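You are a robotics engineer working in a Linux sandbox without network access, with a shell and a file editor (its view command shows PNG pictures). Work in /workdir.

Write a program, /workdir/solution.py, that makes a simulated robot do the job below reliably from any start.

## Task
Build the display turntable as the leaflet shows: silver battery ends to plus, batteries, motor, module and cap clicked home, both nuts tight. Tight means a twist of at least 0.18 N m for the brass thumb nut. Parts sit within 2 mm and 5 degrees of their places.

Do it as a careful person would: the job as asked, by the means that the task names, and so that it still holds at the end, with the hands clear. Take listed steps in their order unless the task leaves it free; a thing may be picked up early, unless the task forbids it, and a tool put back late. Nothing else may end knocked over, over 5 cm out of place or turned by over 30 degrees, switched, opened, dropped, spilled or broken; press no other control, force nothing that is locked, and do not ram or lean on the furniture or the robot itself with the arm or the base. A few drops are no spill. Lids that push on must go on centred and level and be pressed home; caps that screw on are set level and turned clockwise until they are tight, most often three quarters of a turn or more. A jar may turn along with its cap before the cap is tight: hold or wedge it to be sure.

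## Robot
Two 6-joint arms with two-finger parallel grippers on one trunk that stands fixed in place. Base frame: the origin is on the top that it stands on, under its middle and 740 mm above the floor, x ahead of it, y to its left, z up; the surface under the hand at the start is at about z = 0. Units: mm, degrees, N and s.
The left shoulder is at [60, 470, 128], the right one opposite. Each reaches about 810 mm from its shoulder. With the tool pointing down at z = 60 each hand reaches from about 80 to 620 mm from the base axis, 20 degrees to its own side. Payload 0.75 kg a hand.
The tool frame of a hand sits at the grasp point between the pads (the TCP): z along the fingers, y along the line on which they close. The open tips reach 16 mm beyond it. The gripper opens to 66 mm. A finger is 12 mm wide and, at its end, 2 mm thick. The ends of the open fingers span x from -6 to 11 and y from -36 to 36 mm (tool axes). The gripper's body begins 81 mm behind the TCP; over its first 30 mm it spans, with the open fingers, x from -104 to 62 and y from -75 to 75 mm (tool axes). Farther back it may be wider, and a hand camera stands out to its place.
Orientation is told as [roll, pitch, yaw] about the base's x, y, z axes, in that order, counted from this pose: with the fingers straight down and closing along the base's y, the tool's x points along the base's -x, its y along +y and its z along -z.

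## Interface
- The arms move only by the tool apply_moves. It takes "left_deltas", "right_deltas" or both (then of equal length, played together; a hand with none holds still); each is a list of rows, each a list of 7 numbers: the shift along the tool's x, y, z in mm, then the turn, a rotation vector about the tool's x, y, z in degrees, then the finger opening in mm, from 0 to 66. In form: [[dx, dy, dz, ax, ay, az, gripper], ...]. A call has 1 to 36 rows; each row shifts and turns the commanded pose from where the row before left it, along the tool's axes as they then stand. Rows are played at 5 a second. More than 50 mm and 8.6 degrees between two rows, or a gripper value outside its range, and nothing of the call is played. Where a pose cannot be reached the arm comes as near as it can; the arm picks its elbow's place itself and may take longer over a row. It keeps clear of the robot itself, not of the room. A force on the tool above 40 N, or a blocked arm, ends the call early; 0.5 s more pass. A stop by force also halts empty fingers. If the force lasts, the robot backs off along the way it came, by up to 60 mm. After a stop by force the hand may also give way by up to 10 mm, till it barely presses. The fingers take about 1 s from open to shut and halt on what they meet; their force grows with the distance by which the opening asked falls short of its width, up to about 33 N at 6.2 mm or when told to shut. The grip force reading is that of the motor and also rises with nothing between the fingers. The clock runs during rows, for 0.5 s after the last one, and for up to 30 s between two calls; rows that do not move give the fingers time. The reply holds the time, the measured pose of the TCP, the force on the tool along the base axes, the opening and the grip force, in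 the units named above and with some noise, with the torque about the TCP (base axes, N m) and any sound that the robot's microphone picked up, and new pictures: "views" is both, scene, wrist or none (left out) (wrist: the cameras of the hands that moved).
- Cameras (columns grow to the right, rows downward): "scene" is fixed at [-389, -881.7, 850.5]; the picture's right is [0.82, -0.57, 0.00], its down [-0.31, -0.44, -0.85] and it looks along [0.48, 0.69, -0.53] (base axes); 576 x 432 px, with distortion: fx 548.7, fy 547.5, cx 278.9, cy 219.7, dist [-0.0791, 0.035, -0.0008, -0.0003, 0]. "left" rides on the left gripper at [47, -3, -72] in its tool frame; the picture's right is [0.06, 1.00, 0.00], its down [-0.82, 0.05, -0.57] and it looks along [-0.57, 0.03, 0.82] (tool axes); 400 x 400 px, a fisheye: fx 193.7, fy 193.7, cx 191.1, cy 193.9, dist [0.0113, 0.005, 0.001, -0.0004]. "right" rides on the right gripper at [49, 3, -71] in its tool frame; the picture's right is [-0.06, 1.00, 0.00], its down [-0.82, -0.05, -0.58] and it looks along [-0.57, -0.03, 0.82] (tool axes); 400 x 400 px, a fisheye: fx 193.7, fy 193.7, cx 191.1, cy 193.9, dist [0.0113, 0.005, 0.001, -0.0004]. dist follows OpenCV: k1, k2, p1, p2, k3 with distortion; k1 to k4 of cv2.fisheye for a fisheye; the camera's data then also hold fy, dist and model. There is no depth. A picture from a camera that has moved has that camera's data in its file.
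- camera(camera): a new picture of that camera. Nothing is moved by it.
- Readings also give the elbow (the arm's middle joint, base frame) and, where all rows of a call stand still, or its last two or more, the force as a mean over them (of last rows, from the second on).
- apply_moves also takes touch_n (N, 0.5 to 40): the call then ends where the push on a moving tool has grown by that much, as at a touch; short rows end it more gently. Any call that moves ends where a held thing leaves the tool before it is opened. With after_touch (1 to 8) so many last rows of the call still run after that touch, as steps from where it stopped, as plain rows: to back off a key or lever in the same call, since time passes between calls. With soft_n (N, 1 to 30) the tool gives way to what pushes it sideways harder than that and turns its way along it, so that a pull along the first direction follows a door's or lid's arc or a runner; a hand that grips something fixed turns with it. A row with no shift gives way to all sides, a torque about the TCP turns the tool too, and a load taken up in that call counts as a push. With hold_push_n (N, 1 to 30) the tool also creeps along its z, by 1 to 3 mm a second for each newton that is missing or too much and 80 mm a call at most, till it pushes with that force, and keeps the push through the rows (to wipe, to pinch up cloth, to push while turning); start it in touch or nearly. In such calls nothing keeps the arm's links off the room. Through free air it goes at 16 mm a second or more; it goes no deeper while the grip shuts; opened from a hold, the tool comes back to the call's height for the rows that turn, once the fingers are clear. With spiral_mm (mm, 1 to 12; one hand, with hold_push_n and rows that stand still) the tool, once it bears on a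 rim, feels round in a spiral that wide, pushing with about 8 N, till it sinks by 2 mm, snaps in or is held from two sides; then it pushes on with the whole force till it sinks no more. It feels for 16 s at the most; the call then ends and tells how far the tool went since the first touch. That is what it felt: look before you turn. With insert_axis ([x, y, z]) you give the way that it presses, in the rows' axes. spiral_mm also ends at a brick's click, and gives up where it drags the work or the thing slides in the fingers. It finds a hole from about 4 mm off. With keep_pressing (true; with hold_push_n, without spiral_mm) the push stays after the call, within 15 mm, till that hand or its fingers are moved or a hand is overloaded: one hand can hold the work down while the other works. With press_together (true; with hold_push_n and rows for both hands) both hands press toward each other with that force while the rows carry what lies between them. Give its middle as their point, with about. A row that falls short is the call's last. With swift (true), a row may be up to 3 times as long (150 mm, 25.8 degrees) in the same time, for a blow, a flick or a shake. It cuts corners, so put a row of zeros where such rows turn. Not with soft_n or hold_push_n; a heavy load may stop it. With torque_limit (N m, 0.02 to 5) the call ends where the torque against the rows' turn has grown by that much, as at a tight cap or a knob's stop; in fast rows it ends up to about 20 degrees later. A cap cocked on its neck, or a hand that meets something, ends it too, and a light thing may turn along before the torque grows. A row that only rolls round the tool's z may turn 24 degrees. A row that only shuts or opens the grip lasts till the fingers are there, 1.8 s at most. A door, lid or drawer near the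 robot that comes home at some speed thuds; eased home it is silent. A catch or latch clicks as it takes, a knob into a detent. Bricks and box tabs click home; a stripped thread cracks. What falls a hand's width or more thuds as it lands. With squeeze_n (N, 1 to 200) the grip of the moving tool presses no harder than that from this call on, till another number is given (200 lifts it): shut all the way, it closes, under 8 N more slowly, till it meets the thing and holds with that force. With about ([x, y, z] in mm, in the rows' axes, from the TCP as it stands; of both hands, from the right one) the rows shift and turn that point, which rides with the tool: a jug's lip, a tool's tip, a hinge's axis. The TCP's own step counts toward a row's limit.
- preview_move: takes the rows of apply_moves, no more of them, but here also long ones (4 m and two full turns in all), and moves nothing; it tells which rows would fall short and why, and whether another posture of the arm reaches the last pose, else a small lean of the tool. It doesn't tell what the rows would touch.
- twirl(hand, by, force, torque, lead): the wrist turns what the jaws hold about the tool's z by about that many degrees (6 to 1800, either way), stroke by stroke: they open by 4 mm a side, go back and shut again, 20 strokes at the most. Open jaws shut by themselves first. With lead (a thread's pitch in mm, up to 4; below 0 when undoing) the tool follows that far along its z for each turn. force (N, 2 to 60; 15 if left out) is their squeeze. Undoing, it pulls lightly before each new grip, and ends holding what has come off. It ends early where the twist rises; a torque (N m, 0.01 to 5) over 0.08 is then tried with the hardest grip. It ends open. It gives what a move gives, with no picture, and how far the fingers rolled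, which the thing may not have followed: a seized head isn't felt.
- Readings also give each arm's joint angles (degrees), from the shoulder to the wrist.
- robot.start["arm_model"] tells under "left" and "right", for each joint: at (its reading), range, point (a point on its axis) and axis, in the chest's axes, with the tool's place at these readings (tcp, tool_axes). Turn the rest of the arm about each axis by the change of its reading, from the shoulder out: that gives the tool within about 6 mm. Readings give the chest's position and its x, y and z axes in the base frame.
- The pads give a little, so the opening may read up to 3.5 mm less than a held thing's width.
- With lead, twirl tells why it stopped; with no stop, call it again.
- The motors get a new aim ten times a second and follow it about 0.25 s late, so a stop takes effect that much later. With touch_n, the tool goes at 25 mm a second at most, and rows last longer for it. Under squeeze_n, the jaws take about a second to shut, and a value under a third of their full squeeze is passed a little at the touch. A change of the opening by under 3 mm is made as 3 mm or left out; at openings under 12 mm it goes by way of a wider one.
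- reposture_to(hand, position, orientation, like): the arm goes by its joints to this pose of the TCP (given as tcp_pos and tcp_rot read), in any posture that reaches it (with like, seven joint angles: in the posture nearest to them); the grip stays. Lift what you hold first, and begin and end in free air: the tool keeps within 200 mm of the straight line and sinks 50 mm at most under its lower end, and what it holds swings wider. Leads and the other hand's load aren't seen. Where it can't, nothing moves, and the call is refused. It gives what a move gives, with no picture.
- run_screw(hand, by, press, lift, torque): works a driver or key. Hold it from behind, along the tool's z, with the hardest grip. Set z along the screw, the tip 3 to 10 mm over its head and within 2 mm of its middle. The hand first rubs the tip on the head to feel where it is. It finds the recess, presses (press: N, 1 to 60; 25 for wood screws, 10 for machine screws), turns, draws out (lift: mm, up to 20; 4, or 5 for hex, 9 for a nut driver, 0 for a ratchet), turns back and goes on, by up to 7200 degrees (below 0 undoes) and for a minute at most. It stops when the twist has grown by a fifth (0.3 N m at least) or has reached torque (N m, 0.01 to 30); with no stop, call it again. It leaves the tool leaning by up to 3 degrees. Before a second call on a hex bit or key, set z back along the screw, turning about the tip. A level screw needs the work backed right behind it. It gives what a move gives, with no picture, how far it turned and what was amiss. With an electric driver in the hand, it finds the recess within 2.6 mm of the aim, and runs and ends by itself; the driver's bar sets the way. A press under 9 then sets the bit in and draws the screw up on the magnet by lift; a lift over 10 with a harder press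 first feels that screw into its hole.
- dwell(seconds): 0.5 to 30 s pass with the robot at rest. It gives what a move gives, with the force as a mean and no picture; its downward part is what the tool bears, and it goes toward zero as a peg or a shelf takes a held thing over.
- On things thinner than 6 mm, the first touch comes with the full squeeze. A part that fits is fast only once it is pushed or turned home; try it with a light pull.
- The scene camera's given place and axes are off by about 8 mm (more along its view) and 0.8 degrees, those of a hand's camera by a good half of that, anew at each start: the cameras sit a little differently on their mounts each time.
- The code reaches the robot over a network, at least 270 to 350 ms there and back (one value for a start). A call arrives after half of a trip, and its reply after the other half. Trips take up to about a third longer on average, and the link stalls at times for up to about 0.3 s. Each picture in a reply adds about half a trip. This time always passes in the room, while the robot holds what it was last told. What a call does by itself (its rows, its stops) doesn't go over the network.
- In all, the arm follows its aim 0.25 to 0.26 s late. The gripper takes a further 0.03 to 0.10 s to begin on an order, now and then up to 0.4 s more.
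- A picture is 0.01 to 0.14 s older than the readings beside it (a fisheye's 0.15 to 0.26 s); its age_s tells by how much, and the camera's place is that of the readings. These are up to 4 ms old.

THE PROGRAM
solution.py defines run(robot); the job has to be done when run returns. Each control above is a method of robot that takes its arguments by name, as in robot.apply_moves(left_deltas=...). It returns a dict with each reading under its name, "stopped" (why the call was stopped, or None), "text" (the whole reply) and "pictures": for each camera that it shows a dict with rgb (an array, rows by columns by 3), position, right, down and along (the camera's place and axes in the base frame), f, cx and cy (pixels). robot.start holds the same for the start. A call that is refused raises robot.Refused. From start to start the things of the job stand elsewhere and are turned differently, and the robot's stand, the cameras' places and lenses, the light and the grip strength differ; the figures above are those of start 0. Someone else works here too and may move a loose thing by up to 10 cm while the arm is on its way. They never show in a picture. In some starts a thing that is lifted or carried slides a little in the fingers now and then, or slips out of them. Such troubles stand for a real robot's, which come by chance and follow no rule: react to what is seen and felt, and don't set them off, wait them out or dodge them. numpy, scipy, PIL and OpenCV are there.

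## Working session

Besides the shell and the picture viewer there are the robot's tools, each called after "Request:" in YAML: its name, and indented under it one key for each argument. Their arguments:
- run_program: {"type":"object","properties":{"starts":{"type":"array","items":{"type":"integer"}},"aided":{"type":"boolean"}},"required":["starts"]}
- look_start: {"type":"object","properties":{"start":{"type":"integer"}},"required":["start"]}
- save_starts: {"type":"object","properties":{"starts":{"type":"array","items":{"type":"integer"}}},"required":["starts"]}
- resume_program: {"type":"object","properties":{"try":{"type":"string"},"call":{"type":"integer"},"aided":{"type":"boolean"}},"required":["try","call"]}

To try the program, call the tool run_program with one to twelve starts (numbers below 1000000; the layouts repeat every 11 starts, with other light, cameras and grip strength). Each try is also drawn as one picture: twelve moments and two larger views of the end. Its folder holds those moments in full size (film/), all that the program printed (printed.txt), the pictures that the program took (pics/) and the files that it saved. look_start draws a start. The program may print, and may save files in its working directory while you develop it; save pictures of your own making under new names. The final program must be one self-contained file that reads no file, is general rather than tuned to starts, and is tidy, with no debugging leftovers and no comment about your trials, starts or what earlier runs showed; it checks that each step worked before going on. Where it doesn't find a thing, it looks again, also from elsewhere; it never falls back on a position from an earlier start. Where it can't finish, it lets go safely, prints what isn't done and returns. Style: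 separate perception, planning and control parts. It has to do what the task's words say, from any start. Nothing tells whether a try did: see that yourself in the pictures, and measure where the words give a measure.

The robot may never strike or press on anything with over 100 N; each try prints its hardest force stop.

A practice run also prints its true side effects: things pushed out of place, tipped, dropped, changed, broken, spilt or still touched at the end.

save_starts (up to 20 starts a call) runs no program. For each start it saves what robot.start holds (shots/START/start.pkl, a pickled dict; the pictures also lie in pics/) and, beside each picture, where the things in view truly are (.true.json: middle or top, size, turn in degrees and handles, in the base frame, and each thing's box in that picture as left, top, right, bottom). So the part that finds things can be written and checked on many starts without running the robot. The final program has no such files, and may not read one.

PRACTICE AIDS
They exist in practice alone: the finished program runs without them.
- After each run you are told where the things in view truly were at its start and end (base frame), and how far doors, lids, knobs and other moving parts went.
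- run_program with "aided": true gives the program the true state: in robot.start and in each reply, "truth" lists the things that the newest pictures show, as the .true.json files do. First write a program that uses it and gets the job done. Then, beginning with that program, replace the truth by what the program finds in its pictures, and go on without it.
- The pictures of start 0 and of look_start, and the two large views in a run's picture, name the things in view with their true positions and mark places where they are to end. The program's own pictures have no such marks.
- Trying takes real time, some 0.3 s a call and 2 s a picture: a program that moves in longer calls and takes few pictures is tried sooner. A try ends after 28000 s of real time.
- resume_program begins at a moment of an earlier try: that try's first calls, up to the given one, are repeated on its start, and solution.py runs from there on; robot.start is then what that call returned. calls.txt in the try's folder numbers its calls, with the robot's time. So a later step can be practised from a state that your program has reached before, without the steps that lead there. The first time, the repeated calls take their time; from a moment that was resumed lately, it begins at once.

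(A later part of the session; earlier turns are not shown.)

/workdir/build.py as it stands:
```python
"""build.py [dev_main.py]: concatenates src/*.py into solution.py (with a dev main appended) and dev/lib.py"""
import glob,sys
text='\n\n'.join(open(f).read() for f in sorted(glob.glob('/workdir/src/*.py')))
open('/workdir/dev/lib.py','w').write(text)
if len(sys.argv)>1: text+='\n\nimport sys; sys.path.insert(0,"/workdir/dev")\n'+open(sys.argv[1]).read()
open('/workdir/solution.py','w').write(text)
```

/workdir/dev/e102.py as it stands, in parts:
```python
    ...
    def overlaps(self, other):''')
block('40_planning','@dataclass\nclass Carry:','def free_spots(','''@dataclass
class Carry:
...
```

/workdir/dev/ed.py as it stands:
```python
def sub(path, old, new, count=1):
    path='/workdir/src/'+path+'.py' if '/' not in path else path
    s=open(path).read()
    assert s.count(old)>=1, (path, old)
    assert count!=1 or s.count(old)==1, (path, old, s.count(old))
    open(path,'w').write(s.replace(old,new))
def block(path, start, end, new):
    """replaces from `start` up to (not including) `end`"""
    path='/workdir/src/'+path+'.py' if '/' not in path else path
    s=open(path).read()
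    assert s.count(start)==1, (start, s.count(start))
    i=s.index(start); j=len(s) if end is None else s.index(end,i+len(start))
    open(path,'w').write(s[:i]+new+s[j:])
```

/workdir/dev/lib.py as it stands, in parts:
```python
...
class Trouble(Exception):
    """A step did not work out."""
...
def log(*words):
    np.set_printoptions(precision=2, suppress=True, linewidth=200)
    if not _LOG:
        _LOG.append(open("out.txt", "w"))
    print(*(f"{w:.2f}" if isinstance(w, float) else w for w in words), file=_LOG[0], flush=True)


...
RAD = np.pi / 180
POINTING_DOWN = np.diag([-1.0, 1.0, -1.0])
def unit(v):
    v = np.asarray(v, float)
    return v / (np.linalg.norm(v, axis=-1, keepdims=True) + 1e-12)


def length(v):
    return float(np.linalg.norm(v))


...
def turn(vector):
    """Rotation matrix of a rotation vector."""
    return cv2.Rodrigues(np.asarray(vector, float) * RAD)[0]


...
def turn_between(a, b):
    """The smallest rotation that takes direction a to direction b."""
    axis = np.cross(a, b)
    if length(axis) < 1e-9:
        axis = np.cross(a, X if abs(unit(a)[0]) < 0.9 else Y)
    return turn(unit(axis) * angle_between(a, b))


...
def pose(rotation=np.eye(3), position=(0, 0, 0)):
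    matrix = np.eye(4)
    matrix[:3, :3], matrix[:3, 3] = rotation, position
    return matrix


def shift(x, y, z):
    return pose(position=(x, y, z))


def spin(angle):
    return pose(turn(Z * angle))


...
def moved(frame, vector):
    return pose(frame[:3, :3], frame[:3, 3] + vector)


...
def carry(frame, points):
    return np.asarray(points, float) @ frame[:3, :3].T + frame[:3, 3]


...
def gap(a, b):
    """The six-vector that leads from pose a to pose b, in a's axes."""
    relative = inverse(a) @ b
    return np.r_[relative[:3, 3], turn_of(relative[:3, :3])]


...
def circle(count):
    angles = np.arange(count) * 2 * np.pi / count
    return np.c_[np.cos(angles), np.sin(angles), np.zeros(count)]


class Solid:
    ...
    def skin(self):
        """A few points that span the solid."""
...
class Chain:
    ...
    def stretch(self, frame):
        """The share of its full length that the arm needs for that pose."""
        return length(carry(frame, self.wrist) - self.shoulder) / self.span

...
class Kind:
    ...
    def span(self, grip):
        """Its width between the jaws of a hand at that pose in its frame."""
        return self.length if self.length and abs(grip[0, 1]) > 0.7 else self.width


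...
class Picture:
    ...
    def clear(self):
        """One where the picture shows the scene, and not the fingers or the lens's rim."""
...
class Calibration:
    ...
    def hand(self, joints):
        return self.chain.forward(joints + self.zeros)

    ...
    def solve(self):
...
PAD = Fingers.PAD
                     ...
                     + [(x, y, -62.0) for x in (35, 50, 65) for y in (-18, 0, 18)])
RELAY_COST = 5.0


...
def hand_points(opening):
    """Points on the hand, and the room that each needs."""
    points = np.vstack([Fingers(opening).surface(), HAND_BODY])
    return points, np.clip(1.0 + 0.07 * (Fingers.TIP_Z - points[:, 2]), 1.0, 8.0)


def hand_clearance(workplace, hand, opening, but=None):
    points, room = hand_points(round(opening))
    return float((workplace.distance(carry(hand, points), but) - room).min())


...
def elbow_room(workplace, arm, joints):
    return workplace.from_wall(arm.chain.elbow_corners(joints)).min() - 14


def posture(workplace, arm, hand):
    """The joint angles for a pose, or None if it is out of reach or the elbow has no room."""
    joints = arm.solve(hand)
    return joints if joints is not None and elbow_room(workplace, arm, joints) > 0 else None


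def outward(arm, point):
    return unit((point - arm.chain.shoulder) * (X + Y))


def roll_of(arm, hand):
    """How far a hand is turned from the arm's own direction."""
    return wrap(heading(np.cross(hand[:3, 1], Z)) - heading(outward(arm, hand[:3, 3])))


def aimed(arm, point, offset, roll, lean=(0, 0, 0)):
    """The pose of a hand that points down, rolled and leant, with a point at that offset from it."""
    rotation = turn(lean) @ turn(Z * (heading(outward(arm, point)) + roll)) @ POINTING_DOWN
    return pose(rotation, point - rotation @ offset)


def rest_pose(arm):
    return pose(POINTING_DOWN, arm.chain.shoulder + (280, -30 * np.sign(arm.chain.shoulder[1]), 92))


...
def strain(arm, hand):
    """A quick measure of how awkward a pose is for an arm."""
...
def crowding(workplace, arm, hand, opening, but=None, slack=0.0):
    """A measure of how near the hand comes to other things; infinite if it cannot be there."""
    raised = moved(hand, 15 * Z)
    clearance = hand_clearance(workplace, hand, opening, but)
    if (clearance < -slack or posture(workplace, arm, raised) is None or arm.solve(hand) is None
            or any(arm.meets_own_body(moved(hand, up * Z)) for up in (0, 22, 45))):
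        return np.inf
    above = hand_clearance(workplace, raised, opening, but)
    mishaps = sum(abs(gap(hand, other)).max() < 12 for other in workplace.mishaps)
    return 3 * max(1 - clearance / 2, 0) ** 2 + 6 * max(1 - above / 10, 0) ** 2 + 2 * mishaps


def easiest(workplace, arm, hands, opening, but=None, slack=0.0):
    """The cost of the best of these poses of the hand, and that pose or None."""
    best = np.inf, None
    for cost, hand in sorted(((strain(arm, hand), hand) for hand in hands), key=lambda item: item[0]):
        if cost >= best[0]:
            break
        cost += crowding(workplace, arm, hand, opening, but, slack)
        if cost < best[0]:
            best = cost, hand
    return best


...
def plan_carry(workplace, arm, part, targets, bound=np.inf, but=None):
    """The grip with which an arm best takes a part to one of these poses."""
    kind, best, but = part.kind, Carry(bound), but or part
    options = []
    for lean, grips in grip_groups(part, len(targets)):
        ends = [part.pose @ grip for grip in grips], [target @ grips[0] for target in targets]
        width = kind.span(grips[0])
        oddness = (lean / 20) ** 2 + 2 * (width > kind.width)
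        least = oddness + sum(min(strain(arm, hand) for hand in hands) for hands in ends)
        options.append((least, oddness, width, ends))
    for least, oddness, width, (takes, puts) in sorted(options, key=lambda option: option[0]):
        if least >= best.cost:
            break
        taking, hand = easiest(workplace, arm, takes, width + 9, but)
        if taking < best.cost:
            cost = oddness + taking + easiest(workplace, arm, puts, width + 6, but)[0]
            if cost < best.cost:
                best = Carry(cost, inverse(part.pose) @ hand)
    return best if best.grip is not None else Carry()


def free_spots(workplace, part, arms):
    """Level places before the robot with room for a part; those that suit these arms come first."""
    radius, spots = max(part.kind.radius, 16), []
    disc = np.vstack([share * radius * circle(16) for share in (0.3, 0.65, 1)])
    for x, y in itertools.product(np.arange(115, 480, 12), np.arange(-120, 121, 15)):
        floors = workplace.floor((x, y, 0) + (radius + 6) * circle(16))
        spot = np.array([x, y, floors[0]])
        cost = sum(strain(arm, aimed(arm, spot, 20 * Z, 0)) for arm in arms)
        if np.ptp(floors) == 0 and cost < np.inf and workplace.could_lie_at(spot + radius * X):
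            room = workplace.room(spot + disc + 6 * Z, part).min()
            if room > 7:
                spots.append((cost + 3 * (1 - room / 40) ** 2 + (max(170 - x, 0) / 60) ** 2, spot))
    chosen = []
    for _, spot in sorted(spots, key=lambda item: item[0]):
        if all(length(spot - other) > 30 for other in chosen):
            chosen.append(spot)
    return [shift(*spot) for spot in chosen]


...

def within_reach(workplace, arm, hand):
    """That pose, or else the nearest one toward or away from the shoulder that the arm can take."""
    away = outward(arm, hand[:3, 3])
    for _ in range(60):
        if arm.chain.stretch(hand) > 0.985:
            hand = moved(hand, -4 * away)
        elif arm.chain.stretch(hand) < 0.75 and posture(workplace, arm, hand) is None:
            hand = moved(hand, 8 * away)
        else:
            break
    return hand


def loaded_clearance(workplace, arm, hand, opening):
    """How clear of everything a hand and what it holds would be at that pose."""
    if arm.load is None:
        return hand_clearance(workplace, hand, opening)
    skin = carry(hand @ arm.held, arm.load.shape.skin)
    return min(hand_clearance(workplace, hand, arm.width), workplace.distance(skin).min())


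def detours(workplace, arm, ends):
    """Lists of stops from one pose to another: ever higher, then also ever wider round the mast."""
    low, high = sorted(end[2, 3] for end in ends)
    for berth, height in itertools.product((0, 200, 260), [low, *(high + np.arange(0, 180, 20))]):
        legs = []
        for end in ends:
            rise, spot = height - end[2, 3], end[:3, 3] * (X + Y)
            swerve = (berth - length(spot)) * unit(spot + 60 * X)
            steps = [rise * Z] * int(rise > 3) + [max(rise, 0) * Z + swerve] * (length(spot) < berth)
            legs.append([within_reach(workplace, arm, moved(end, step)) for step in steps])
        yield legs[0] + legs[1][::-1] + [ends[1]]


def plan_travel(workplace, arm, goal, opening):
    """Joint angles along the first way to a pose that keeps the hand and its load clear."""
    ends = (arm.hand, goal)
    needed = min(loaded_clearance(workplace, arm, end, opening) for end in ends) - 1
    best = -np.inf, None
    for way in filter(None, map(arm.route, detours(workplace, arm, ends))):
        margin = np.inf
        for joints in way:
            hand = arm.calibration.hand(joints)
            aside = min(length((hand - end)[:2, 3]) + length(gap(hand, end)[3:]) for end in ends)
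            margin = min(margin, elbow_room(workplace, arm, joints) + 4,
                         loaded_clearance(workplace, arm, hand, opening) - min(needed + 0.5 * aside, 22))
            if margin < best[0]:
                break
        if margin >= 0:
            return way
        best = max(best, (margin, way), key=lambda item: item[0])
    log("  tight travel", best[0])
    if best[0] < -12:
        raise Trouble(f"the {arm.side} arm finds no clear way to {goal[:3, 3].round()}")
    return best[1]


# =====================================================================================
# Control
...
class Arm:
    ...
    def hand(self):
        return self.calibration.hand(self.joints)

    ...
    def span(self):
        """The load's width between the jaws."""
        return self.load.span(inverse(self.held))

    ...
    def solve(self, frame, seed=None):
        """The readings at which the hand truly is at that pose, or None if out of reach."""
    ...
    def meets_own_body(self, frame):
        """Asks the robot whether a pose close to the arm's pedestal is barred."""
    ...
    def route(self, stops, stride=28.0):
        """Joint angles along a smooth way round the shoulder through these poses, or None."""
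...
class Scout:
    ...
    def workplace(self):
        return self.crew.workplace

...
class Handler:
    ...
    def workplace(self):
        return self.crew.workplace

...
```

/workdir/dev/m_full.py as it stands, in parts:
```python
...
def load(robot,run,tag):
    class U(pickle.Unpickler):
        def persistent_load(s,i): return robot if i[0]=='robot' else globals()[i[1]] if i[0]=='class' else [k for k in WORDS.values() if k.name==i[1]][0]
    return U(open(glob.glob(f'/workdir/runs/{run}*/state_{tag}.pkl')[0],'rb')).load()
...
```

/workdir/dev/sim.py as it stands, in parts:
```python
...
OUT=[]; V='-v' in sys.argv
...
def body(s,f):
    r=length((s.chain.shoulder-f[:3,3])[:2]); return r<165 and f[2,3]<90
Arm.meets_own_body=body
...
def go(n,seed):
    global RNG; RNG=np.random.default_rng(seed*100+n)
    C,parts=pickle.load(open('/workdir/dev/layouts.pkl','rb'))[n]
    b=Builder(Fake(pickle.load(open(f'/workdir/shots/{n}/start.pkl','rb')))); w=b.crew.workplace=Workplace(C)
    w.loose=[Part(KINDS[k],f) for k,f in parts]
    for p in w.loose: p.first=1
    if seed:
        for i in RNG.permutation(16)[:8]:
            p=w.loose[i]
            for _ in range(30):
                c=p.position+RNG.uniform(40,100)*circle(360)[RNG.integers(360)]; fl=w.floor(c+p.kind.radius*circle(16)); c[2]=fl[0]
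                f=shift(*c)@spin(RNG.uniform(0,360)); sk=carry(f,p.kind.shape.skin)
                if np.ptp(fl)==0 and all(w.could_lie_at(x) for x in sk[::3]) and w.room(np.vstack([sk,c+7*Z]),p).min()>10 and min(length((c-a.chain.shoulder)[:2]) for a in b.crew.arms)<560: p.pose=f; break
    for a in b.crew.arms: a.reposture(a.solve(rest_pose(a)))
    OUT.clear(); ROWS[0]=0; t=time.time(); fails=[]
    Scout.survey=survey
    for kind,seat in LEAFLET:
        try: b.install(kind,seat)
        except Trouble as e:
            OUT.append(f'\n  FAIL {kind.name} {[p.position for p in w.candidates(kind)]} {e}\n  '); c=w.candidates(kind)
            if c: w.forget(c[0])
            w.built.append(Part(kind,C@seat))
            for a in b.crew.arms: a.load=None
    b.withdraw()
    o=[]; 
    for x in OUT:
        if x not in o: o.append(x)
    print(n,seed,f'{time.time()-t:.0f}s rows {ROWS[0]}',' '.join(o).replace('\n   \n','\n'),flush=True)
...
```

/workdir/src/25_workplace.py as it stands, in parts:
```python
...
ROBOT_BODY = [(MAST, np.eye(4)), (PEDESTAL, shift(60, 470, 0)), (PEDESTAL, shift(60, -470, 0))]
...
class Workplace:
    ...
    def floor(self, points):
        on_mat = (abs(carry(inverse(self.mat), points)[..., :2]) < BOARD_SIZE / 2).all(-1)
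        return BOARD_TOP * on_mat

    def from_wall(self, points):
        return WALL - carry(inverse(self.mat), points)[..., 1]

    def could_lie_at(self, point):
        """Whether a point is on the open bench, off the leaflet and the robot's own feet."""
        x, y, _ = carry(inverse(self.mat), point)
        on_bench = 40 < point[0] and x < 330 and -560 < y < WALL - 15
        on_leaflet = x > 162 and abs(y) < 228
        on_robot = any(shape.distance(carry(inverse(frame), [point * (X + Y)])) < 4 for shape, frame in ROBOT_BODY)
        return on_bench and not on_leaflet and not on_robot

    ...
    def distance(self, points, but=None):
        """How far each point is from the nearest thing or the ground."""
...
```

```bash
cd /workdir/dev && python3 -c "
import numpy as np
r=np.load('body.npy'); print(len(r),r[:,5].sum()); r=r[r[:,0]<200]; r=r[np.argsort(r[:,0])]
for x in r[::max(1,len(r)//90)]: print(' '.join('%4d'%v for v in x.round()))" | paste - - - ; grep -h "PLAN\|TROUBLE" ../runs/035_start20*/out.txt | head -8
```

```text
752 96.0	  98  167   -3   -1    1    0	 105  161    0   -1    0    0
 138  138    1   -2    0    0	 143   30    0   -1    0    0	 143   52    0   -1    0    0
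 144  173    0    1    2    0	 144   66    4   -1    2    0	 145   71  -28   -4   22    0
 146   65    4   -8    1    0	 147   49  -28   -4   23    0	 148   82   42   -1    0    0
 148   78   75   -1    0    1	 148   27  -29   -3   23    0	 148   82  -39   -1    0    0
 149   81  -40   -1    0    0	 150   61  -40   -1    0    0	 151   61   42   -1    0    0
 152   45   39    7    7    0	 152   58    7    0    0    0	 153   45   39    7    7    0
 154  146 -112    0    0    0	 154   42  117   -9   15    0	 154   64  117   -9   15    0
 154   20  116   -9   16    0	 154   66   -6    2    3    0	 154  166   -2   -2    1    0
 155   44   -6    2    3    0	 155   66   -6   -5    3    0	 156   88   -5    2    3    0
 157   65   -6   -5    4    0	 157   42    2   -1    1    0	 158   53    4    0    0    0
 159   87    2   -1    2    0	 159   23 -123  -10  -11    1	 159   22 -108   -7  -12    1
 162  169   -2    8    0    0	 164   53   45    4    5    0	 166   28   82    7    3    1
 167   73 -112  -14  -34    0	 167   29 -112  -16  -42    0	 167   50 -113  -19  -50    0
 168   29 -111   -8  -20    1	 168   48   67  -17  -42    0	 168   71   67  -15  -33    0
 168   28 -111   -6  -14    1	 168   28 -111   -6  -14    1	 168   49   68   -9  -20    0
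 168   72   68   -9  -20    0	 168   28   68   -9  -20    0	 169   29  -97    6   -5    1
 169   28 -110   -3   -7    1	 169   28 -110   -3   -7    1	 169   28   69   -6  -14    1
 169   29   82    6   -5    1	 170   28   69   -3   -7    1	 170   28   69   -3   -7    1
 170   28 -110    0    0    1	 170   28 -110    0    0    1	 171   28   69    0    0    1
 171   28   69    0    0    1	 171   29 -110    2    6    1	 171   29 -110    2    6    1
 172   42    3    6    0    0	 172   29   70    2    6    1	 172   21   -9    6   -1    0
 172   89   39    0    1    1	 173   40    3   -1    0    0	 174   31   70    5   13    1
 174   19   -9   -1    0    0	 174  176    1    8    2    0	 175   40    3   -8    0    0
 175   64   -9   -1    0    0	 176   58  117   -7   15    0	 177   31  -98    4  -26    1
 177   36  117   -7   15    0	 178   42    3    7    0    0	 178   22    3    7    0    0
 179   70   -4    0    0    0	 179   67    3    7    0    0	 180   67  -76   -1    0    0
 180   25   -5    0    1    0	 181   65    3    0    0    0	 181   30   80    1  -40    1
 182   65    3   -7    0    0	 183   17 -123   -8  -11    1	 185   23  135   -5    7    0
 186  169   -1    7    0    0	 186   47  -45    5   -2    0	 187   68  136   -5    6    0
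 188   40  -46    7   -1    0	 188   62  -46    7   -1    0	 188   44  -44   -5    6    0
 189   38  -46    2    3    0	 189   82  136  -14   15    0	 189   81  136  -19   19    0
 190   37  -45   -9   11    0	 191   58  -44  -14   15    0	 191   79  -43  -19   19    0
 196   29 -146   -7   -4    0	 197   30 -146  -13   -7    0	 198   75 -146  -13   -7    0
 199   29   34   -7   -4    0	 199   41  141    0    0    0	
PLAN battery left 0.93 7.00 False
PLAN battery left 3.72 14.00 False
PLAN module left 15.77 36.00 [163.  45.   0.]
PLAN module left 0.13 0.00 False
PLAN motor left 0.13 0.00 False
PLAN white gear right 3.77 14.00 False
PLAN yellow gear left 0.19 0.00 False
PLAN blue gear left 4.69 14.00 False
```

```bash
cd /workdir/dev && cat > t87.py <<'EOF'
from lib import *
r=np.load('body.npy'); D=[]
from scipy.optimize import differential_evolution as de
F=[]
for rad,z,roll,a,b,bad in r:
    R=turn(Z*roll)@POINTING_DOWN; zz=np.array([np.sin(a*RAD),np.sin(b*RAD),0]); zz[2]=-np.sqrt(max(1-zz@zz,0))
    F.append(pose(turn_between(-Z,zz)@R,(rad,0,z)))
F=np.array(F)
def d(p):
    pts=np.array([(p[0],s*p[1],p[2],1) for s in(1,-1)]+[(p[3],0,p[4],1),(p[8],0,p[9],1)]); W=np.einsum('nij,kj->nki',F,pts)
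    e=np.stack([np.hypot(W[...,0],W[...,1])-p[5],W[...,2]-p[6]],-1); return np.linalg.norm(np.maximum(e,0),axis=-1).min(1)-p[7]
f=lambda p: np.maximum(1+d(p)*(2*r[:,5]-1)/3,0).clip(0,3).sum()
o=de(f,[(-40,40),(20,90),(-130,-30),(-110,0),(-130,-50),(40,130),(40,160),(5,60),(0,90),(-130,-30)],seed=1,maxiter=150,tol=1e-3); print(o.x.round().tolist(),((d(o.x)<0)!=r[:,5]).sum())
EOF
timeout 300 python3 t87.py
```

```text
[-6.0, 89.0, -74.0, -19.0, -70.0, 110.0, 103.0, 5.0, 43.0, -119.0] 14
```

```bash
cd /workdir/dev && python3 - <<'EOF'
from lib import *
import pickle
L=pickle.load(open('layouts.pkl','rb'))
for i,(n,f) in enumerate(L[1][1]):
    if n=='battery' and f[2,3]<-5: L[1][1][i]=(n,shift(203,197,0)@spin(-88))
pickle.dump(L,open('layouts.pkl','wb'))
from ed import *
sub('/workdir/dev/sim.py','''    r=length((s.chain.shoulder-f[:3,3])[:2]); return r<165 and f[2,3]<90''','''    W=carry(f,[(-6,89,-74),(-6,-89,-74),(-19,0,-70),(43,0,-119)])-s.chain.shoulder*(X+Y)
    return np.linalg.norm(np.maximum(np.c_[np.hypot(W[:,0],W[:,1])-110,W[:,2]-103],0),axis=1).min()<5''')
EOF
cat > simall.sh <<'EOF'
#!/bin/bash
export OMP_NUM_THREADS=1 OPENBLAS_NUM_THREADS=1
timeout 560 python3 sim.py "range(0,11,2)" $1 > s0.txt 2>&1 &
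timeout 560 python3 sim.py "range(1,11,2)" $1 > s1.txt 2>&1; wait; cat s0.txt s1.txt | grep -v '^ *$' | cut -c1-330
EOF
chmod +x simall.sh; ./simall.sh 0
```

```text
grep: (standard input): binary file matches
```

```bash
cd /workdir/dev && sed -i 's/grep -v/grep -av/' simall.sh; ps aux | grep sim.py | grep -v grep | wc -l; cat s0.txt s1.txt | tr -d '\0' | grep -av '^ *$' | cut -c1-330
```

```text
0
0 0 32s rows 6693 battery:l20/27w50->[127. -60.] battery:l5/13 
  !  tight travel -12
   module:l5/7 blue gear:r4/14 red gear:r5/0->[199. -45.] platter:r6/21 cap:r16/97->[ 189. -114.] cap:r10/69->[ 184. -120.]
2 0 17s rows 5472 nut:r7/21 nut:l11/36
4 0 22s rows 5512 battery:l8/13 module:l8/13w32
6 0 16s rows 5492 ball:l5/14 
  !  tight travel -4
8 0 28s rows 6653 battery:l8/0->[151.  30.] blue gear:r5/0->[175.  15.] red gear:r5/0->[175.  15.] ball:l9/21 
  !  tight travel -4
   cap:r5/0->[175.  15.]
10 0 15s rows 5374 ball:l4/14 ball:l5/14
10 0 18s rows 5374 ball:l4/14 ball:l5/14
1 0 29s rows 6978 battery:l10/0w50->[163.   0.] battery:l8/0->[163.   0.] blue gear:l5/14 red gear:r5/0->[175.  15.] platter:r5/0->[127. -60.] cap:r5/0->[175.  15.]
3 0 22s rows 6072 battery:l8/0->[367. 120.] battery:l5/13 
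  !  tight travel -2
   nut:l5/0->[139. -45.] 
  !  tight travel -1
   ball:l5/14
5 0 23s rows 6243 battery:l11/0w50->[175. -15.] battery:r8/0->[163. -45.] battery:l5/14 nut:l6/0->[175.  15.]
7 0 21s rows 6665 blue gear:r5/0->[175.  15.] red gear:r5/0->[175. -30.] platter:r5/0->[127.  60.] cap:r5/0->[175.  15.]
9 0 40s rows 6423 module:linf 
  !TROUBLE no way to grip the module is free
  FAIL module [array([211., 441.,   9.])] no way to grip the module is free
   blue gear:l5/14 red gear:r6/7->[175. -30.] nut:l8/20 platter:r5/0->[127.  60.] cap:r5/0->[175.  15.]
```

```bash
cd /workdir/dev && cat > e104.py <<'EOF'
from ed import *
sub('40_planning','''RELAY_COST = 5.0
''','''# Small turns of the hand about its pads, which a part follows as the jaws close.
SKEWS = [shift(*PAD) @ pose(turn((x, 0, z))) @ shift(*-PAD)
         for x, z in itertools.product((0, 15, -15), repeat=2)][1:]
RELAY_COST = 5.0
''')
block('40_planning','''        ends = [part.pose @ grip for grip in grips], [target''','''    for least, oddness, width, (takes''','''        takes, puts = [part.pose @ grip for grip in grips], [target @ grips[0] for target in targets]
        width, putting = kind.span(grips[0]), min(strain(arm, hand) for hand in puts)
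        for skewed in (False, True) if len(grips) == 1 and not part.has_tumbled else (False,):
            hands = [takes[0] @ skew for skew in SKEWS] if skewed else takes
            oddness = (lean / 20) ** 2 + 2 * (width > kind.width) + 4 * skewed
            options.append((oddness + putting + min(strain(arm, hand) for hand in hands), oddness, width, hands, puts))
''')
sub('40_planning','for least, oddness, width, (takes, puts) in','for least, oddness, width, takes, puts in')
sub('40_planning','''    log("  tight travel", best[0])''','''    log("  tight travel", best[0], ends[0][:3, 3], goal[:3, 3], min(elbow_room(workplace, arm, q) for q in best[1] or [arm.joints]), min(loaded_clearance(workplace, arm, arm.calibration.hand(q), opening) for q in best[1] or [arm.joints]), needed)''')
EOF
python3 e104.py && cd .. && python3 build.py && cd dev && ./simall.sh 0
```

```text
0 0 32s rows 6693 battery:l20/27w50->[127. -60.] battery:l5/13 
  !  tight travel -12 [129. -66.  60.] [293. 167.  76.] 298 10 15
   module:l5/7 blue gear:r4/14 red gear:r5/0->[199. -45.] platter:r6/21 cap:r16/97->[ 189. -114.] cap:r10/69->[ 184. -120.]
2 0 18s rows 5472 nut:r7/21 nut:l11/36
4 0 22s rows 5446 battery:l6/13 module:l7/17
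6 0 18s rows 5492 ball:l5/14 
  !  tight travel -4 [169. 330.  64.] [287. -83. 121.] -8 18 23
8 0 32s rows 6700 battery:l8/18 
  !  tight travel -17 [260. 563.  69.] [247. 571.  65.] 247 5 12
  !TROUBLE the left arm finds no clear way to [247. 571.  65.]
   battery:l8/0->[151.  30.] blue gear:r5/0->[175.  15.] red gear:r5/0->[175.  15.] ball:l9/21 
  !  tight travel -4 [348. -72.  75.] [363. 111. 161.] 271 18 23
   cap:r5/0->[175.  15.]
10 0 15s rows 5374 ball:l4/14 ball:l5/14
1 0 28s rows 6978 battery:l10/0w50->[163.   0.] battery:l8/0->[163.   0.] blue gear:l5/14 red gear:r5/0->[175.  15.] platter:r5/0->[127. -60.] cap:r5/0->[175.  15.]
3 0 23s rows 6072 battery:l8/0->[367. 120.] battery:l5/13 
  !  tight travel -2 [ 338. -440.  213.] [175.  73.  95.] 825 20 27
   nut:l5/0->[139. -45.] 
  !  tight travel -1 [139. -49.  59.] [340. 440. 220.] 34 11 11
   ball:l5/14
5 0 18s rows 5608 battery:l7/18 nut:l6/0->[175.  15.]
7 0 22s rows 6665 blue gear:r5/0->[175.  15.] red gear:r5/0->[175. -30.] platter:r5/0->[127.  60.] cap:r5/0->[175.  15.]
9 0 29s rows 6643 module:l17/31->[163.  30.] blue gear:l5/14 red gear:r6/7->[175. -30.] nut:l8/20 platter:r5/0->[127.  60.] cap:r5/0->[175.  15.]
```

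```bash
cd /workdir/dev && cat > e105.py <<'EOF'
from ed import *
block('40_planning','def free_spots(','    chosen = []','''def free_spots(workplace, part, arms):
    """Level places before the robot with room for a part; those that suit these arms come first."""
    radius, spots = max(part.kind.radius, 16), []
    disc = np.vstack([share * radius * circle(16) for share in (0.3, 0.65, 1)])
    for x, y in itertools.product(np.arange(115, 480, 12), np.arange(-300, 301, 15)):
        floors = workplace.floor((x, y, 0) + (radius + 6) * circle(16))
        spot = np.array([x, y, floors[0]])
        cost = sum(strain(arm, aimed(arm, spot, 20 * Z, 0)) for arm in arms) + (y / 400) ** 2
        if np.ptp(floors) == 0 and cost < np.inf and workplace.could_lie_at(spot + radius * X):
            room = workplace.room(spot + disc + 6 * Z, part).min()
            if room > 7:
                spots.append((cost + 3 * (1 - room / 40) ** 2 + (max(from_robot(spot)[0] - 125, -999) < 0) * ((from_robot(spot)[0] - 125) / 50) ** 2, spot))
''')
sub('40_planning','''spots.append((cost + 3 * (1 - room / 40) ** 2 + (max(from_robot(spot)[0] - 125, -999) < 0) * ((from_robot(spot)[0] - 125) / 50) ** 2, spot))''',
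'''spots.append((cost + 3 * (1 - room / 40) ** 2 + (length(swerve(spot, 135)) / 55) ** 2, spot))''')
sub('40_planning','''def rest_pose(arm):''','''def swerve(point, berth):
    """The level step that takes a point so far from the robot's mast and pedestals."""
    for shape, frame in ROBOT_BODY:
        offset = (point - frame[:3, 3]) * (X + Y)
        lacking = berth + shape.skin[:, 0].max() - length(offset)
        if lacking > 0:
            return lacking * unit(offset + 60 * X)
    return np.zeros(3)


def rest_pose(arm):''')
block('40_planning','def detours(',None,'''def detours(workplace, arm, ends):
    """Lists of stops from one pose to another: ever higher, then also ever wider of the robot."""
    low, high = sorted(end[2, 3] for end in ends)
    for berth, height in itertools.product((0, 145, 200), [low, *(high + np.arange(0, 180, 20))]):
        legs = []
        for end in ends:
            up, aside = max(height - end[2, 3], 0) * Z, swerve(end[:3, 3], berth)
            steps = [up] * int(up[2] > 3) + [up + aside] * int(aside.any())
            legs.append([within_reach(workplace, arm, moved(end, step)) for step in steps])
        yield legs[0] + legs[1][::-1] + [ends[1]]


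def plan_travel(workplace, arm, goal, opening):
    """Joint angles along the first way to a pose that keeps the hand and its load clear.

    Away from its ends a way should have 22 mm of room. The share of that which it has is its ease.
    """
    ends = (arm.hand, goal)
    at_ends = min(loaded_clearance(workplace, arm, end, opening) for end in ends) - 1
    least, best = min(at_ends - 4, 0), (0.25, None)
    for way in filter(None, map(arm.route, detours(workplace, arm, ends))):
        ease = 1.0
        for joints in way:
            hand = arm.calibration.hand(joints)
            aside = min(length((hand - end)[:2, 3]) + length(gap(hand, end)[3:]) for end in ends)
            wanted, room = min(at_ends + 0.5 * aside, 22), loaded_clearance(workplace, arm, hand, opening)
            ease = min(ease, (room - least) / (wanted - least), 1.3 + elbow_room(workplace, arm, joints) / 8)
            if ease < best[0]:
                break
        if ease == 1:
            return way
        best = max(best, (ease, way), key=lambda item: item[0])
    log("  tight travel", 100 * best[0], ends[0][:3, 3], goal[:3, 3], min(elbow_room(workplace, arm, q) for q in best[1] or [arm.joints]), min(loaded_clearance(workplace, arm, arm.calibration.hand(q), opening) for q in best[1] or [arm.joints]), at_ends)
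    if best[1] is None:
        raise Trouble(f"the {arm.side} arm finds no clear way to {goal[:3, 3].round()}")
    return best[1]
''')
EOF
python3 e105.py && cd .. && python3 build.py && cd dev && ./simall.sh 0
```

```text
0 0 36s rows 6613 battery:l19/27w50->[115. 180.] module:l5/7 blue gear:r4/14 red gear:r5/0->[127. -60.] platter:r7/0->[247. -75.] cap:r16/97->[189.  -8.] cap:r10/62->[196. -45.] 
  !  tight travel 25 [197. -38.  72.] [ 340. -440.  220.] 994 23 22
  !  no view the right arm finds no clear way to [ 340. -440.  220.]
  !TROUBLE the left arm gets no view of [197. -42.  28.]
  FAIL cap [array([197., -42.,  15.])] the left arm gets no view of [197. -42.  28.]
2 0 18s rows 5473 nut:r7/21 nut:l11/36
4 0 22s rows 5442 battery:l6/13 module:l7/17
6 0 19s rows 5486 
  !  tight travel 99 [230. 336.  63.] [331.  18.  75.] -2 20 19
   ball:l5/14 
  !  tight travel 43 [169. 330.  64.] [287. -83. 121.] -6 9 23
8 0 33s rows 6698 battery:l8/18 
  !  tight travel 25 [260. 563.  69.] [247. 571.  65.] 244 32 12
  !TROUBLE the left arm finds no clear way to [247. 571.  65.]
   battery:l8/0->[163.  90.] blue gear:r5/0->[175. -30.] red gear:r5/0->[175. -30.] ball:l9/21 
  !  tight travel 80 [348. -72.  75.] [363. 111. 161.] 271 18 23
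   cap:r5/0->[187.   0.]
10 0 14s rows 5372 ball:l4/14 ball:l5/14
1 0 28s rows 6971 battery:l10/0w50->[163.  30.] battery:l8/0->[163.  30.] blue gear:l5/14 red gear:r5/0->[175.  15.] platter:r6/0->[127. -75.] cap:r5/0->[187.   0.]
3 0 25s rows 6098 battery:l9/0->[127. 135.] battery:l5/13 
  !  tight travel 91 [ 338. -440.  213.] [175.  73.  95.] 825 20 27
   nut:l5/0->[187.   0.] ball:l5/14
5 0 20s rows 5655 battery:l7/18 nut:l6/0->[187.   0.]
7 0 22s rows 6652 blue gear:r5/0->[175.  15.] red gear:r5/0->[175.  15.] platter:r6/7->[127.  75.] cap:r5/0->[187.   0.]
9 0 31s rows 6629 module:l17/31->[139. 105.] blue gear:l5/14 red gear:r6/7->[175. -30.] nut:l8/20 platter:r6/7->[127.  75.] cap:r5/0->[187.   0.]
```

```bash
cd /workdir/dev && cat > t88.py <<'EOF'
import sim,sys
from sim import *
_pt=lib.plan_travel
class Done(Exception): pass
def pt(w,arm,goal,opening):
    n=len(OUT)
    try: return _pt(w,arm,goal,opening)
    finally:
        if any('tight' in x and int(x.split()[3])<60 for x in OUT[n:]):
            ends=(arm.hand,goal); print(arm.side,[(e[:3,3],e[:3,2].round(2)*100,round(roll_of(arm,e))) for e in ends],arm.joints,arm.solve(goal),opening,arm.load)
            for k,stops in enumerate(detours(w,arm,ends)):
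                way=arm.route(stops)
                if k%3: continue
                if way is None: print('  none',[s[:3,3] for s in stops],[arm.solve(s) is None for s in stops]); continue
                H=[arm.calibration.hand(q) for q in way]; cl=[loaded_clearance(w,arm,h,opening) for h in H]; el=[elbow_room(w,arm,q) for q in way]; i=np.argmin(cl)
                pts,room=hand_points(round(opening)); j=np.argmin(w.distance(carry(H[i],pts))-room)
                print('  ',[s[:3,3] for s in stops[:-1]],'cl',round(cl[i]),i,len(cl),H[i][:3,3],'pt',pts[j],carry(H[i],pts[j]),'el',round(min(el)),np.argmin(el))
            raise Done
lib.plan_travel=pt
for n in eval(sys.argv[1]):
    try: go(n,int(sys.argv[2]))
    except Done: pass
EOF
python3 t88.py 0,6,8 0 | sed 's/array//g' | cut -c1-250
```

```text
right [(([197., -38.,  72.]), ([ 28., -47., -84.]), 48), (([ 340., -440.,  220.]), ([   0.,    0., -100.]), -6)] [ 81.  41.  64. -21. 101. -38.] [  6. -15. 107.  -0.  87.   6.] 38.0 None
   [] cl 3 1 17 [220. -56.  80.] pt [-104.  -75.  -78.] [235.  93.  95.] el 1000 0
  none [([192., -53., 260.]), ([ 340., -440.,  260.]), ([ 340., -440.,  220.])] [True, False, False]
  none [([180., -92., 320.]), ([ 340., -440.,  320.]), ([ 340., -440.,  220.])] [True, False, False]
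  none [([ 163., -145.,  380.]), ([ 340., -440.,  380.]), ([ 340., -440.,  220.])] [True, False, False]
  none [([194., -46., 240.]), ([ 340., -440.,  240.]), ([ 340., -440.,  220.])] [True, False, False]
  none [([183., -80., 300.]), ([ 340., -440.,  300.]), ([ 340., -440.,  220.])] [True, False, False]
  none [([ 169., -126.,  360.]), ([ 340., -440.,  360.]), ([ 340., -440.,  220.])] [True, False, False]
  none [([197., -38., 220.]), ([241., -45., 220.]), ([ 361., -438.,  220.]), ([ 340., -440.,  220.])] [True, True, False, False]
  none [([188., -65., 280.]), ([228., -74., 280.]), ([ 361., -438.,  280.]), ([ 340., -440.,  280.]), ([ 340., -440.,  220.])] [True, True, False, False, False]
  none [([ 175., -107.,  340.]), ([ 211., -115.,  340.]), ([ 361., -438.,  340.]), ([ 340., -440.,  340.]), ([ 340., -440.,  220.])] [True, True, False, False, False]
left [(([169., 330.,  64.]), ([  7.,  22., -97.]), 127), (([287., -83., 121.]), ([  6., -23., -97.]), -7)] [ 63. -18. 144. -10.  65. 143.] [67. 44. 44.  2. 78. -8.] 0.0 Kind(name='ball', shape=<lib.Shape object at 0x7f9bda131f10>, spots={'pale': ([[ 
       [ 1.,  1.,  7.],
       [ 0.,  2.,  7.],
       [-1.,  1.,  7.],
       [-2.,  0.,  7.],
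       [-1., -1.,  7.],
       [-0., -2.,  7.],
       [ 1., -1.,  7.]])}, patch=5.5, width=14, tips=3.8, guide=4, overhang=0, length=0, symmetry=24, crown=None, marks=None)
   [] cl 1 14 24 [273.  53. 104.] pt [ 9. -2. 16.] [266.  54.  87.] el -4 0
   [([208., 280., 161.]), ([287., -83., 161.])] cl 24 29 30 [287. -83. 121.] pt [ 9. -2. 16.] [284. -79. 104.] el -9 0
   [([213., 273., 221.]), ([276., -57., 221.])] cl 24 32 33 [287. -83. 121.] pt [ 9. -2. 16.] [284. -79. 104.] el -14 2
   [([208., 280., 281.]), ([261., -20., 281.])] cl 24 37 38 [287. -83. 121.] pt [ 9. -2. 16.] [284. -79. 104.] el -25 3
   [([203., 286., 141.]), ([223., 285., 141.]), ([287., -83., 141.])] cl 16 21 28 [292. -30. 141.] pt [-5.  2. 16.] [297. -36. 126.] el -8 0
   [([213., 273., 201.]), ([223., 285., 201.]), ([279., -65., 201.])] cl 24 31 32 [287. -83. 121.] pt [ 9. -2. 16.] [284. -79. 104.] el -12 1
   [([213., 273., 261.]), ([223., 285., 261.]), ([267., -35., 261.])] cl 24 36 37 [287. -83. 121.] pt [ 9. -2. 16.] [284. -79. 104.] el -19 2
   [([198., 292., 121.]), ([266., 250., 121.])] cl 2 22 28 [297. -36. 121.] pt [-5.  5.  8.] [304. -38. 114.] el -6 0
   [([208., 280., 181.]), ([266., 250., 181.]), ([284., -76., 181.])] cl 24 32 33 [287. -83. 121.] pt [ 9. -2. 16.] [284. -79. 104.] el -11 1
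   [([213., 273., 241.]), ([266., 250., 241.]), ([272., -46., 241.])] cl 24 35 36 [287. -83. 121.] pt [ 9. -2. 16.] [284. -79. 104.] el -17 2
left [(([260., 563.,  69.]), ([  -0.,    0., -100.]), -46), (([247., 571.,  65.]), ([ 14., -29., -95.]), 122)] [-25. -17. 140.  -0.  57. -46.] [-45. -14. 141.  21.  61.  95.] 44 None
   [] cl 5 16 22 [249. 570.  65.] pt [-104.  -75. -170.] [226. 737. 194.] el 244 0
   [([260., 563., 109.]), ([247., 571., 109.])] cl 5 19 27 [249. 570. 109.] pt [-104.  -75. -170.] [222. 737. 237.] el 249 0
   [([260., 563., 169.]), ([247., 571., 169.])] cl 5 21 31 [249. 570. 169.] pt [-104.  -75. -170.] [222. 737. 297.] el 248 0
   [([260., 563., 229.]), ([247., 571., 229.])] cl 5 24 36 [249. 570. 229.] pt [-104.  -75. -170.] [219. 737. 356.] el 247 0
   [([260., 563.,  89.]), ([286., 572.,  89.]), ([280., 584.,  89.]), ([247., 571.,  89.])] cl -8 19 28 [281. 582.  89.] pt [-104.  -75. -170.] [254. 750. 217.] el 236 1
   [([260., 563., 149.]), ([286., 572., 149.]), ([280., 584., 149.]), ([247., 571., 149.])] cl -8 22 33 [281. 582. 149.] pt [-104.  -75. -170.] [251. 750. 276.] el 246 3
   [([260., 563., 209.]), ([286., 572., 209.]), ([280., 584., 209.]), ([247., 571., 209.])] cl -8 24 38 [281. 582. 209.] pt [-104.  -75. -170.] [251. 750. 337.] el 248 0
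   [([338., 591.,  69.]), ([331., 605.,  69.]), ([247., 571.,  69.])] cl -28 20 31 [332. 603.  69.] pt [-104.  -75. -170.] [305. 770. 197.] el 208 2
   [([260., 563., 129.]), ([338., 591., 129.]), ([331., 605., 129.]), ([247., 571., 129.])] cl -28 24 37 [332. 603. 129.] pt [-104.  -75. -170.] [302. 770. 257.] el 220 5
   [([260., 563., 189.]), ([338., 591., 189.]), ([331., 605., 189.]), ([247., 571., 189.])] cl -28 26 41 [332. 603. 189.] pt [-104.  -75. -170.] [301. 770. 317.] el 226 7
```

```bash
cd /workdir/dev && cat > e106.py <<'EOF'
from ed import *
block('40_planning','def swerve(','def rest_pose(','''def swerve(workplace, point, berth):
    """The level step that takes a point so far from the robot's mast and pedestals, and the wall."""
    step = -max(berth + 40 - workplace.from_wall(point), 0) * Y
    for shape, frame in ROBOT_BODY:
        offset = (point - frame[:3, 3]) * (X + Y)
        step = step + max(berth + shape.skin[:, 0].max() - length(offset), 0) * unit(offset + 60 * X)
    return step


''')
sub('40_planning','length(swerve(spot, 135))','length(swerve(workplace, spot, 135))')
sub('40_planning','swerve(end[:3, 3], berth)','swerve(workplace, end[:3, 3], berth)')
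sub('40_planning','[low, *(high + np.arange(0, 180, 20))]','np.arange(low, high + 170, 20)')
sub('40_planning','(0.25, None)','(0.15, None)')
block('40_planning','def within_reach(','def loaded_clearance(','''def within_reach(workplace, arm, hand):
    """That pose, or else one that the arm can take: nearer, farther from the shoulder, or less leant."""
    away = outward(arm, hand[:3, 3])
    for _ in range(60):
        joints = arm.solve(hand)
        if arm.chain.stretch(hand) > 0.985:
            hand = moved(hand, -4 * away)
        elif joints is None and arm.chain.stretch(hand) > 0.6:
            hand = pose(turn_between(hand[:3, 2], hand[:3, 2] - 0.15 * Z) @ hand[:3, :3], hand[:3, 3])
        elif joints is None or elbow_room(workplace, arm, joints) < 8:
            hand = moved(hand, 8 * away)
        else:
            break
    return hand


''')
block('40_planning','''    raised = moved(hand, 15 * Z)
    clearance''','def easiest(','''    raised, clearance = moved(hand, 20 * Z), hand_clearance(workplace, hand, opening, but)
    joints = posture(workplace, arm, raised) if clearance > -slack else None
    if (joints is None or arm.solve(hand) is None
            or any(arm.meets_own_body(moved(hand, up * Z)) for up in (0, 22, 45))):
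        return np.inf
    rooms = np.array([clearance / 2, hand_clearance(workplace, raised, opening, but) / 12,
                      elbow_room(workplace, arm, joints) / 25])
    mishaps = sum(abs(gap(hand, other)).max() < 12 for other in workplace.mishaps)
    return np.maximum(1 - rooms, 0) ** 2 @ (3, 6, 6) + 2 * mishaps


''')
sub('/workdir/dev/t88.py',',arm.load)',')')
EOF
python3 e106.py && cd .. && python3 build.py && cd dev && ./simall.sh 0
```

```text
0 0 33s rows 6609 battery:l19/27w50->[115. 180.] module:l5/7 blue gear:r4/14 red gear:r5/0->[199. -45.] platter:r6/21 cap:r16/97->[189.  -8.] cap:r10/62->[196. -45.]
2 0 19s rows 5477 nut:r7/21 nut:l11/36
4 0 19s rows 5351 battery:l6/13 module:l7/17
6 0 23s rows 5437 battery:l8/18 ball:l7/21
8 0 28s rows 6373 battery:l8/14 blue gear:r5/0->[175. -30.] red gear:r5/0->[175. -30.] ball:l9/21 
  !  tight travel 79 [348. -72.  75.] [363. 111. 161.] 271 17 23
   cap:r5/0->[187.   0.]
10 0 14s rows 5366 ball:l4/14 ball:l5/14
1 0 31s rows 6950 battery:l10/0w50->[163.  30.] battery:l8/0->[163.  30.] blue gear:l5/14 red gear:r5/0->[175.  15.] platter:r6/0->[127. -75.] cap:r5/0->[187.   0.]
3 0 26s rows 6080 battery:l9/7->[127. 135.] battery:l5/13 nut:l5/0->[187.   0.] ball:l5/14
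5 0 21s rows 5655 battery:l7/18 nut:l6/0->[187.   0.]
7 0 22s rows 6642 blue gear:r5/0->[175.  15.] red gear:r5/0->[175.  15.] platter:r6/7->[127.  75.] cap:r5/0->[187.   0.]
9 0 31s rows 6621 module:l16/31->[139. 105.] blue gear:l5/14 red gear:r6/7->[175. -30.] nut:l8/20 platter:r6/7->[127.  75.] cap:r5/0->[187.   0.]
```

```bash
cd /workdir/runs && for d in 035_* 034_* 033_* 032_*; do [ -f $d/out.txt ] && awk '/^STEP/{k=$3} /seated/{print k,$0} /NOT SEATED/{print k,"NOT"}' $d/out.txt; done | grep -v "^nut" | sed 's/seated//; s/  */ /g' | sort -s -k1,1 | awk '{printf "%-70s%s",$0,(NR%2?"":"\n")}' | cut -c1-150
```

```text
ball [ 0.66 1.49 0.14 -0. 0. -0. ] 0.55 1.00 64                       ball [-0.95 1.29 -1.27 -0. -0. -0. ] 0.62 1.00 64                     
ball [-0.71 1.99 0.22 -0. -0. 0. ] 0.55 1.00 64                       ball [ 1.15 1.85 -0.66 -0. 0. 0. ] 0.43 0.6685856 64                  
ball [ 1.27 3.22 -0.4 -0. 0. 0. ] 0.44 0.6492132 64                   ball NOT                                                              
ball [-1.13 -2.15 -2.1 0. -0. 0. ] 0.61 1.00 64                       ball NOT                                                              
ball [-0.2 2.38 2.22 -0. -0. -0. ] 0.39 1.00 64                       ball NOT                                                              
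ball [ 1.81 1.67 -2.63 -0. 0. 0. ] 0.62 1.00 64                       ball NOT                                                              
ball [-2.47 2.22 1.13 -0. -0. 0. ] 0.43 0.74615383 64                 ball NOT                                                              
ball [-1.85 1.95 1.19 -0. -0. 0. ] 0.58 1.00 64                       ball NOT                                                              
ball [-0.36 -1.29 -0.43 0. -0. 0. ] 0.52 1.00 64                      ball [ 0.54 0.33 0.04 -0. 0. 0. ] 0.51 1.00 64                        
ball [-1.96 -1.46 1.43 0. -0. 0. ] 0.58 1.00 64                       ball NOT                                                              
battery [-0.39 -0.37 -1.14 -0. -0.01 -0.35] 0.60 1.00 193             battery [-0.45 -0.07 -0.06 0. 0.21 0.49] 0.55 1.00 199                
battery [-0.5 -0.24 -0.86 0. 0.59 0.61] 0.63 1.00 187                 battery [-0.66 -0.18 -1.19 -0. 0.3 0.98] 0.59 1.00 201                
battery [-0.52 -0.28 -0.35 -0. 0.05 -0.05] 0.66 1.00 193              battery [-0.58 -0.07 -0.63 -0. -0.67 1.42] 0.60 1.00 190              
battery [-0.42 -0.4 -1.24 -0. 0.06 0.92] 0.67 1.00 193                battery [-0.64 0.04 -0.98 0. -0.44 1.52] 0.63 1.00 187                
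battery [-0.56 -0.28 -0.63 -0. 0.33 -0.22] 0.66 1.00 193              battery [-0.56 -0.07 -0.61 -0. -1.16 1.07] 0.61 1.00 191              
battery [-0.67 -0.29 0.06 0. 0.95 -0.15] 0.66 1.00 195                battery [-0.43 -0.02 0.93 0. -0.58 -1.48] 0.66 1.00 219               
battery [-0.65 0.05 1.18 0. 1.54 -0.61] 0.66 1.00 209                 battery [-0.61 0.39 0.05 0. 0.69 0.99] 0.60 1.00 203                  
battery [-0.46 -0.2 -0.27 -0. 0.03 -0.2 ] 0.59 1.00 193               battery [-0.31 -0.29 2.16 -0. -1.46 -0.32] 0.49 1.00 223              
battery [-0.67 -0.2 0.97 -0. 0.33 0.01] 0.64 1.00 208                 battery [-0.66 -0.12 -0.16 0. 0.67 1.38] 0.58 1.00 205                
battery [-0.53 0.4 -0.54 0. 0.22 0.38] 0.65 1.00 193                  battery [-0.67 0.34 0.36 -0. 0.71 -1.12] 0.64 1.00 200                
battery [-0.82 0.08 1.69 0. 0.32 0.05] 0.66 1.00 208                  battery [-0.72 -0.14 0.83 0. 0.51 0.03] 0.56 1.00 225                 
blue [-0.19 -0.03 -1.22 -2.41 2.59 0. ] 0.51 1.00 235                 blue [-0.28 -0.34 -1.29 -1.85 1.92 -0. ] 0.54 1.00 228                
blue [-0.07 -0.09 -1.27 -1.97 2.18 -0. ] 0.53 1.00 233                blue [ 0.1 -0.05 -1.04 -0.27 -0.27 -0. ] 0.62 1.00 223                
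blue [-0.05 0.17 -1.85 -0.52 0.43 0. ] 0.64 1.00 223                  blue [ 0.15 0.02 -1. -0.91 0.48 0. ] 0.65 1.00 223                    
cap [-0.44 -4.68 -4.16 0.4 -0.82 -0. ] 0.22 0.7000686 109             cap NOT                                                               
cap [ 0.68 -0.53 0.27 -1.04 -1.85 0. ] 0.74 1.00 158                  module [-0.67 -0.3 -0.77 -0.56 0.64 0.33] 0.73 1.00 236               
module [-0.31 -0.21 -1.29 -1. 0.15 -0.2 ] 0.72 1.00 236               module [-0.56 -0.42 -0.54 -1.46 -0.3 0.13] 0.70 1.00 266              
module [-0.61 -0.04 -0.21 1.23 0.61 0.52] 0.68 1.00 256               module [ 0.07 0.07 -1.26 -0.52 0.32 -0.35] 0.73 1.00 236              
module [-0.59 -0.22 -1.42 -1.51 1.24 0.37] 0.71 1.00 236              module [-0.65 -0.46 0.2 -0.83 -0.34 0.23] 0.70 1.00 286               
motor [-1.13 0.24 -0.17 0.25 1.77 0. ] 0.65 1.00 188                  motor [ 1.2 1.45 -0.21 3.77 -4.2 -0. ] 0.66 0.92761135 188            
motor [-0.42 0.61 -1.34 2.14 -0.19 -0. ] 0.65 1.00 184                motor [ 0.21 -1.08 0.59 0.83 1.65 0.01] 0.25 0.77601105 191           
motor NOT                                                             motor [-0.11 0.99 -1.1 3.96 -0.36 -0.01] 0.61 0.8714637 186           
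motor [-0.59 -0.23 -0.07 -1.1 1.12 0. ] 0.66 1.00 188                 motor [ 0.19 0.38 -1.27 0.9 -1.1 0. ] 0.65 0.9700757 186              
platter [-0.32 -0.43 0.4 5.65 1.57 0.78] 0.77 1.00 681                platter [ 0.63 0.5 0.82 0.72 -0.19 1.15] 0.76 1.00 686                
red [0.31 0.05 0.03 0.11 0.78 0. ] 0.59 1.00 332                      red [-0.09 -0.57 -1.04 -1.17 2.8 -0. ] 0.63 1.00 327                  
red [ 0.01 -0.55 -1.17 0.27 0.01 0. ] 0.61 1.00 328                   red [ 0.13 0.19 -0.32 0.27 0.61 0. ] 0.59 1.00 331                    
red [-0.1 -0.1 -0.72 -0.69 0.1 0. ] 0.55 1.00 319                     red [ 0.26 -0.22 -1.11 0.52 0.27 -0. ] 0.56 1.00 328                  
top [-0.68 -0.41 0.17 0.03 -0.1 0.34] 0.73 1.00 709                   top [-0.07 -0.38 -0.14 0.15 0.11 -0.06] 0.73 1.00 674                 
top [ 0.14 0.34 -0.3 0.19 -0.29 -0.69] 0.71 1.00 692                  top [-1.04 -0.44 0.65 0.44 -0.25 0.21] 0.65 1.00 707                  
top [ 0.7 1.05 0.53 -0.1 -0.27 0.01] 0.71 1.00 681                    top [ 0.52 0.71 0.6 0.3 -0.38 0.15] 0.65 1.00 692                     
white [-0.18 0.07 0.12 0.28 -0.07 -0. ] 0.74 1.00 253                 white [-0.17 -0.31 0.06 -0.31 0.03 -0. ] 0.72 1.00 250                
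white [ 0.34 0.04 -0.2 0.42 0.39 0. ] 0.74 1.00 235                   white [ 0.15 -0.11 -0.48 -0.18 0.52 -0. ] 0.77 1.00 234               
white [ 0.31 -0.23 0.48 -0.57 -0.05 0. ] 0.78 1.00 258                white [-0.18 0.09 -1. -0.88 -0.03 0. ] 0.76 1.00 229                  
yellow [ 0.13 0.1 -0.14 0.09 -0.06 -0. ] 0.69 1.00 235                yellow [ 0.26 -0.34 -0.28 -0.93 0.31 0. ] 0.65 1.00 230               
yellow [-0.33 0.21 0.55 -0.51 -0.3 -0. ] 0.69 1.00 248                yellow [ 0.19 0.19 -1.04 -0.11 -0.5 0. ] 0.68 1.00 226                
yellow [ 0.52 -0.1 0.04 -0.8 -0.63 0. ] 0.74 1.00 258                 yellow [ 0.06 -0.22 -0.59 0.61 0.11 -0. ] 0.69 1.00 230               
```

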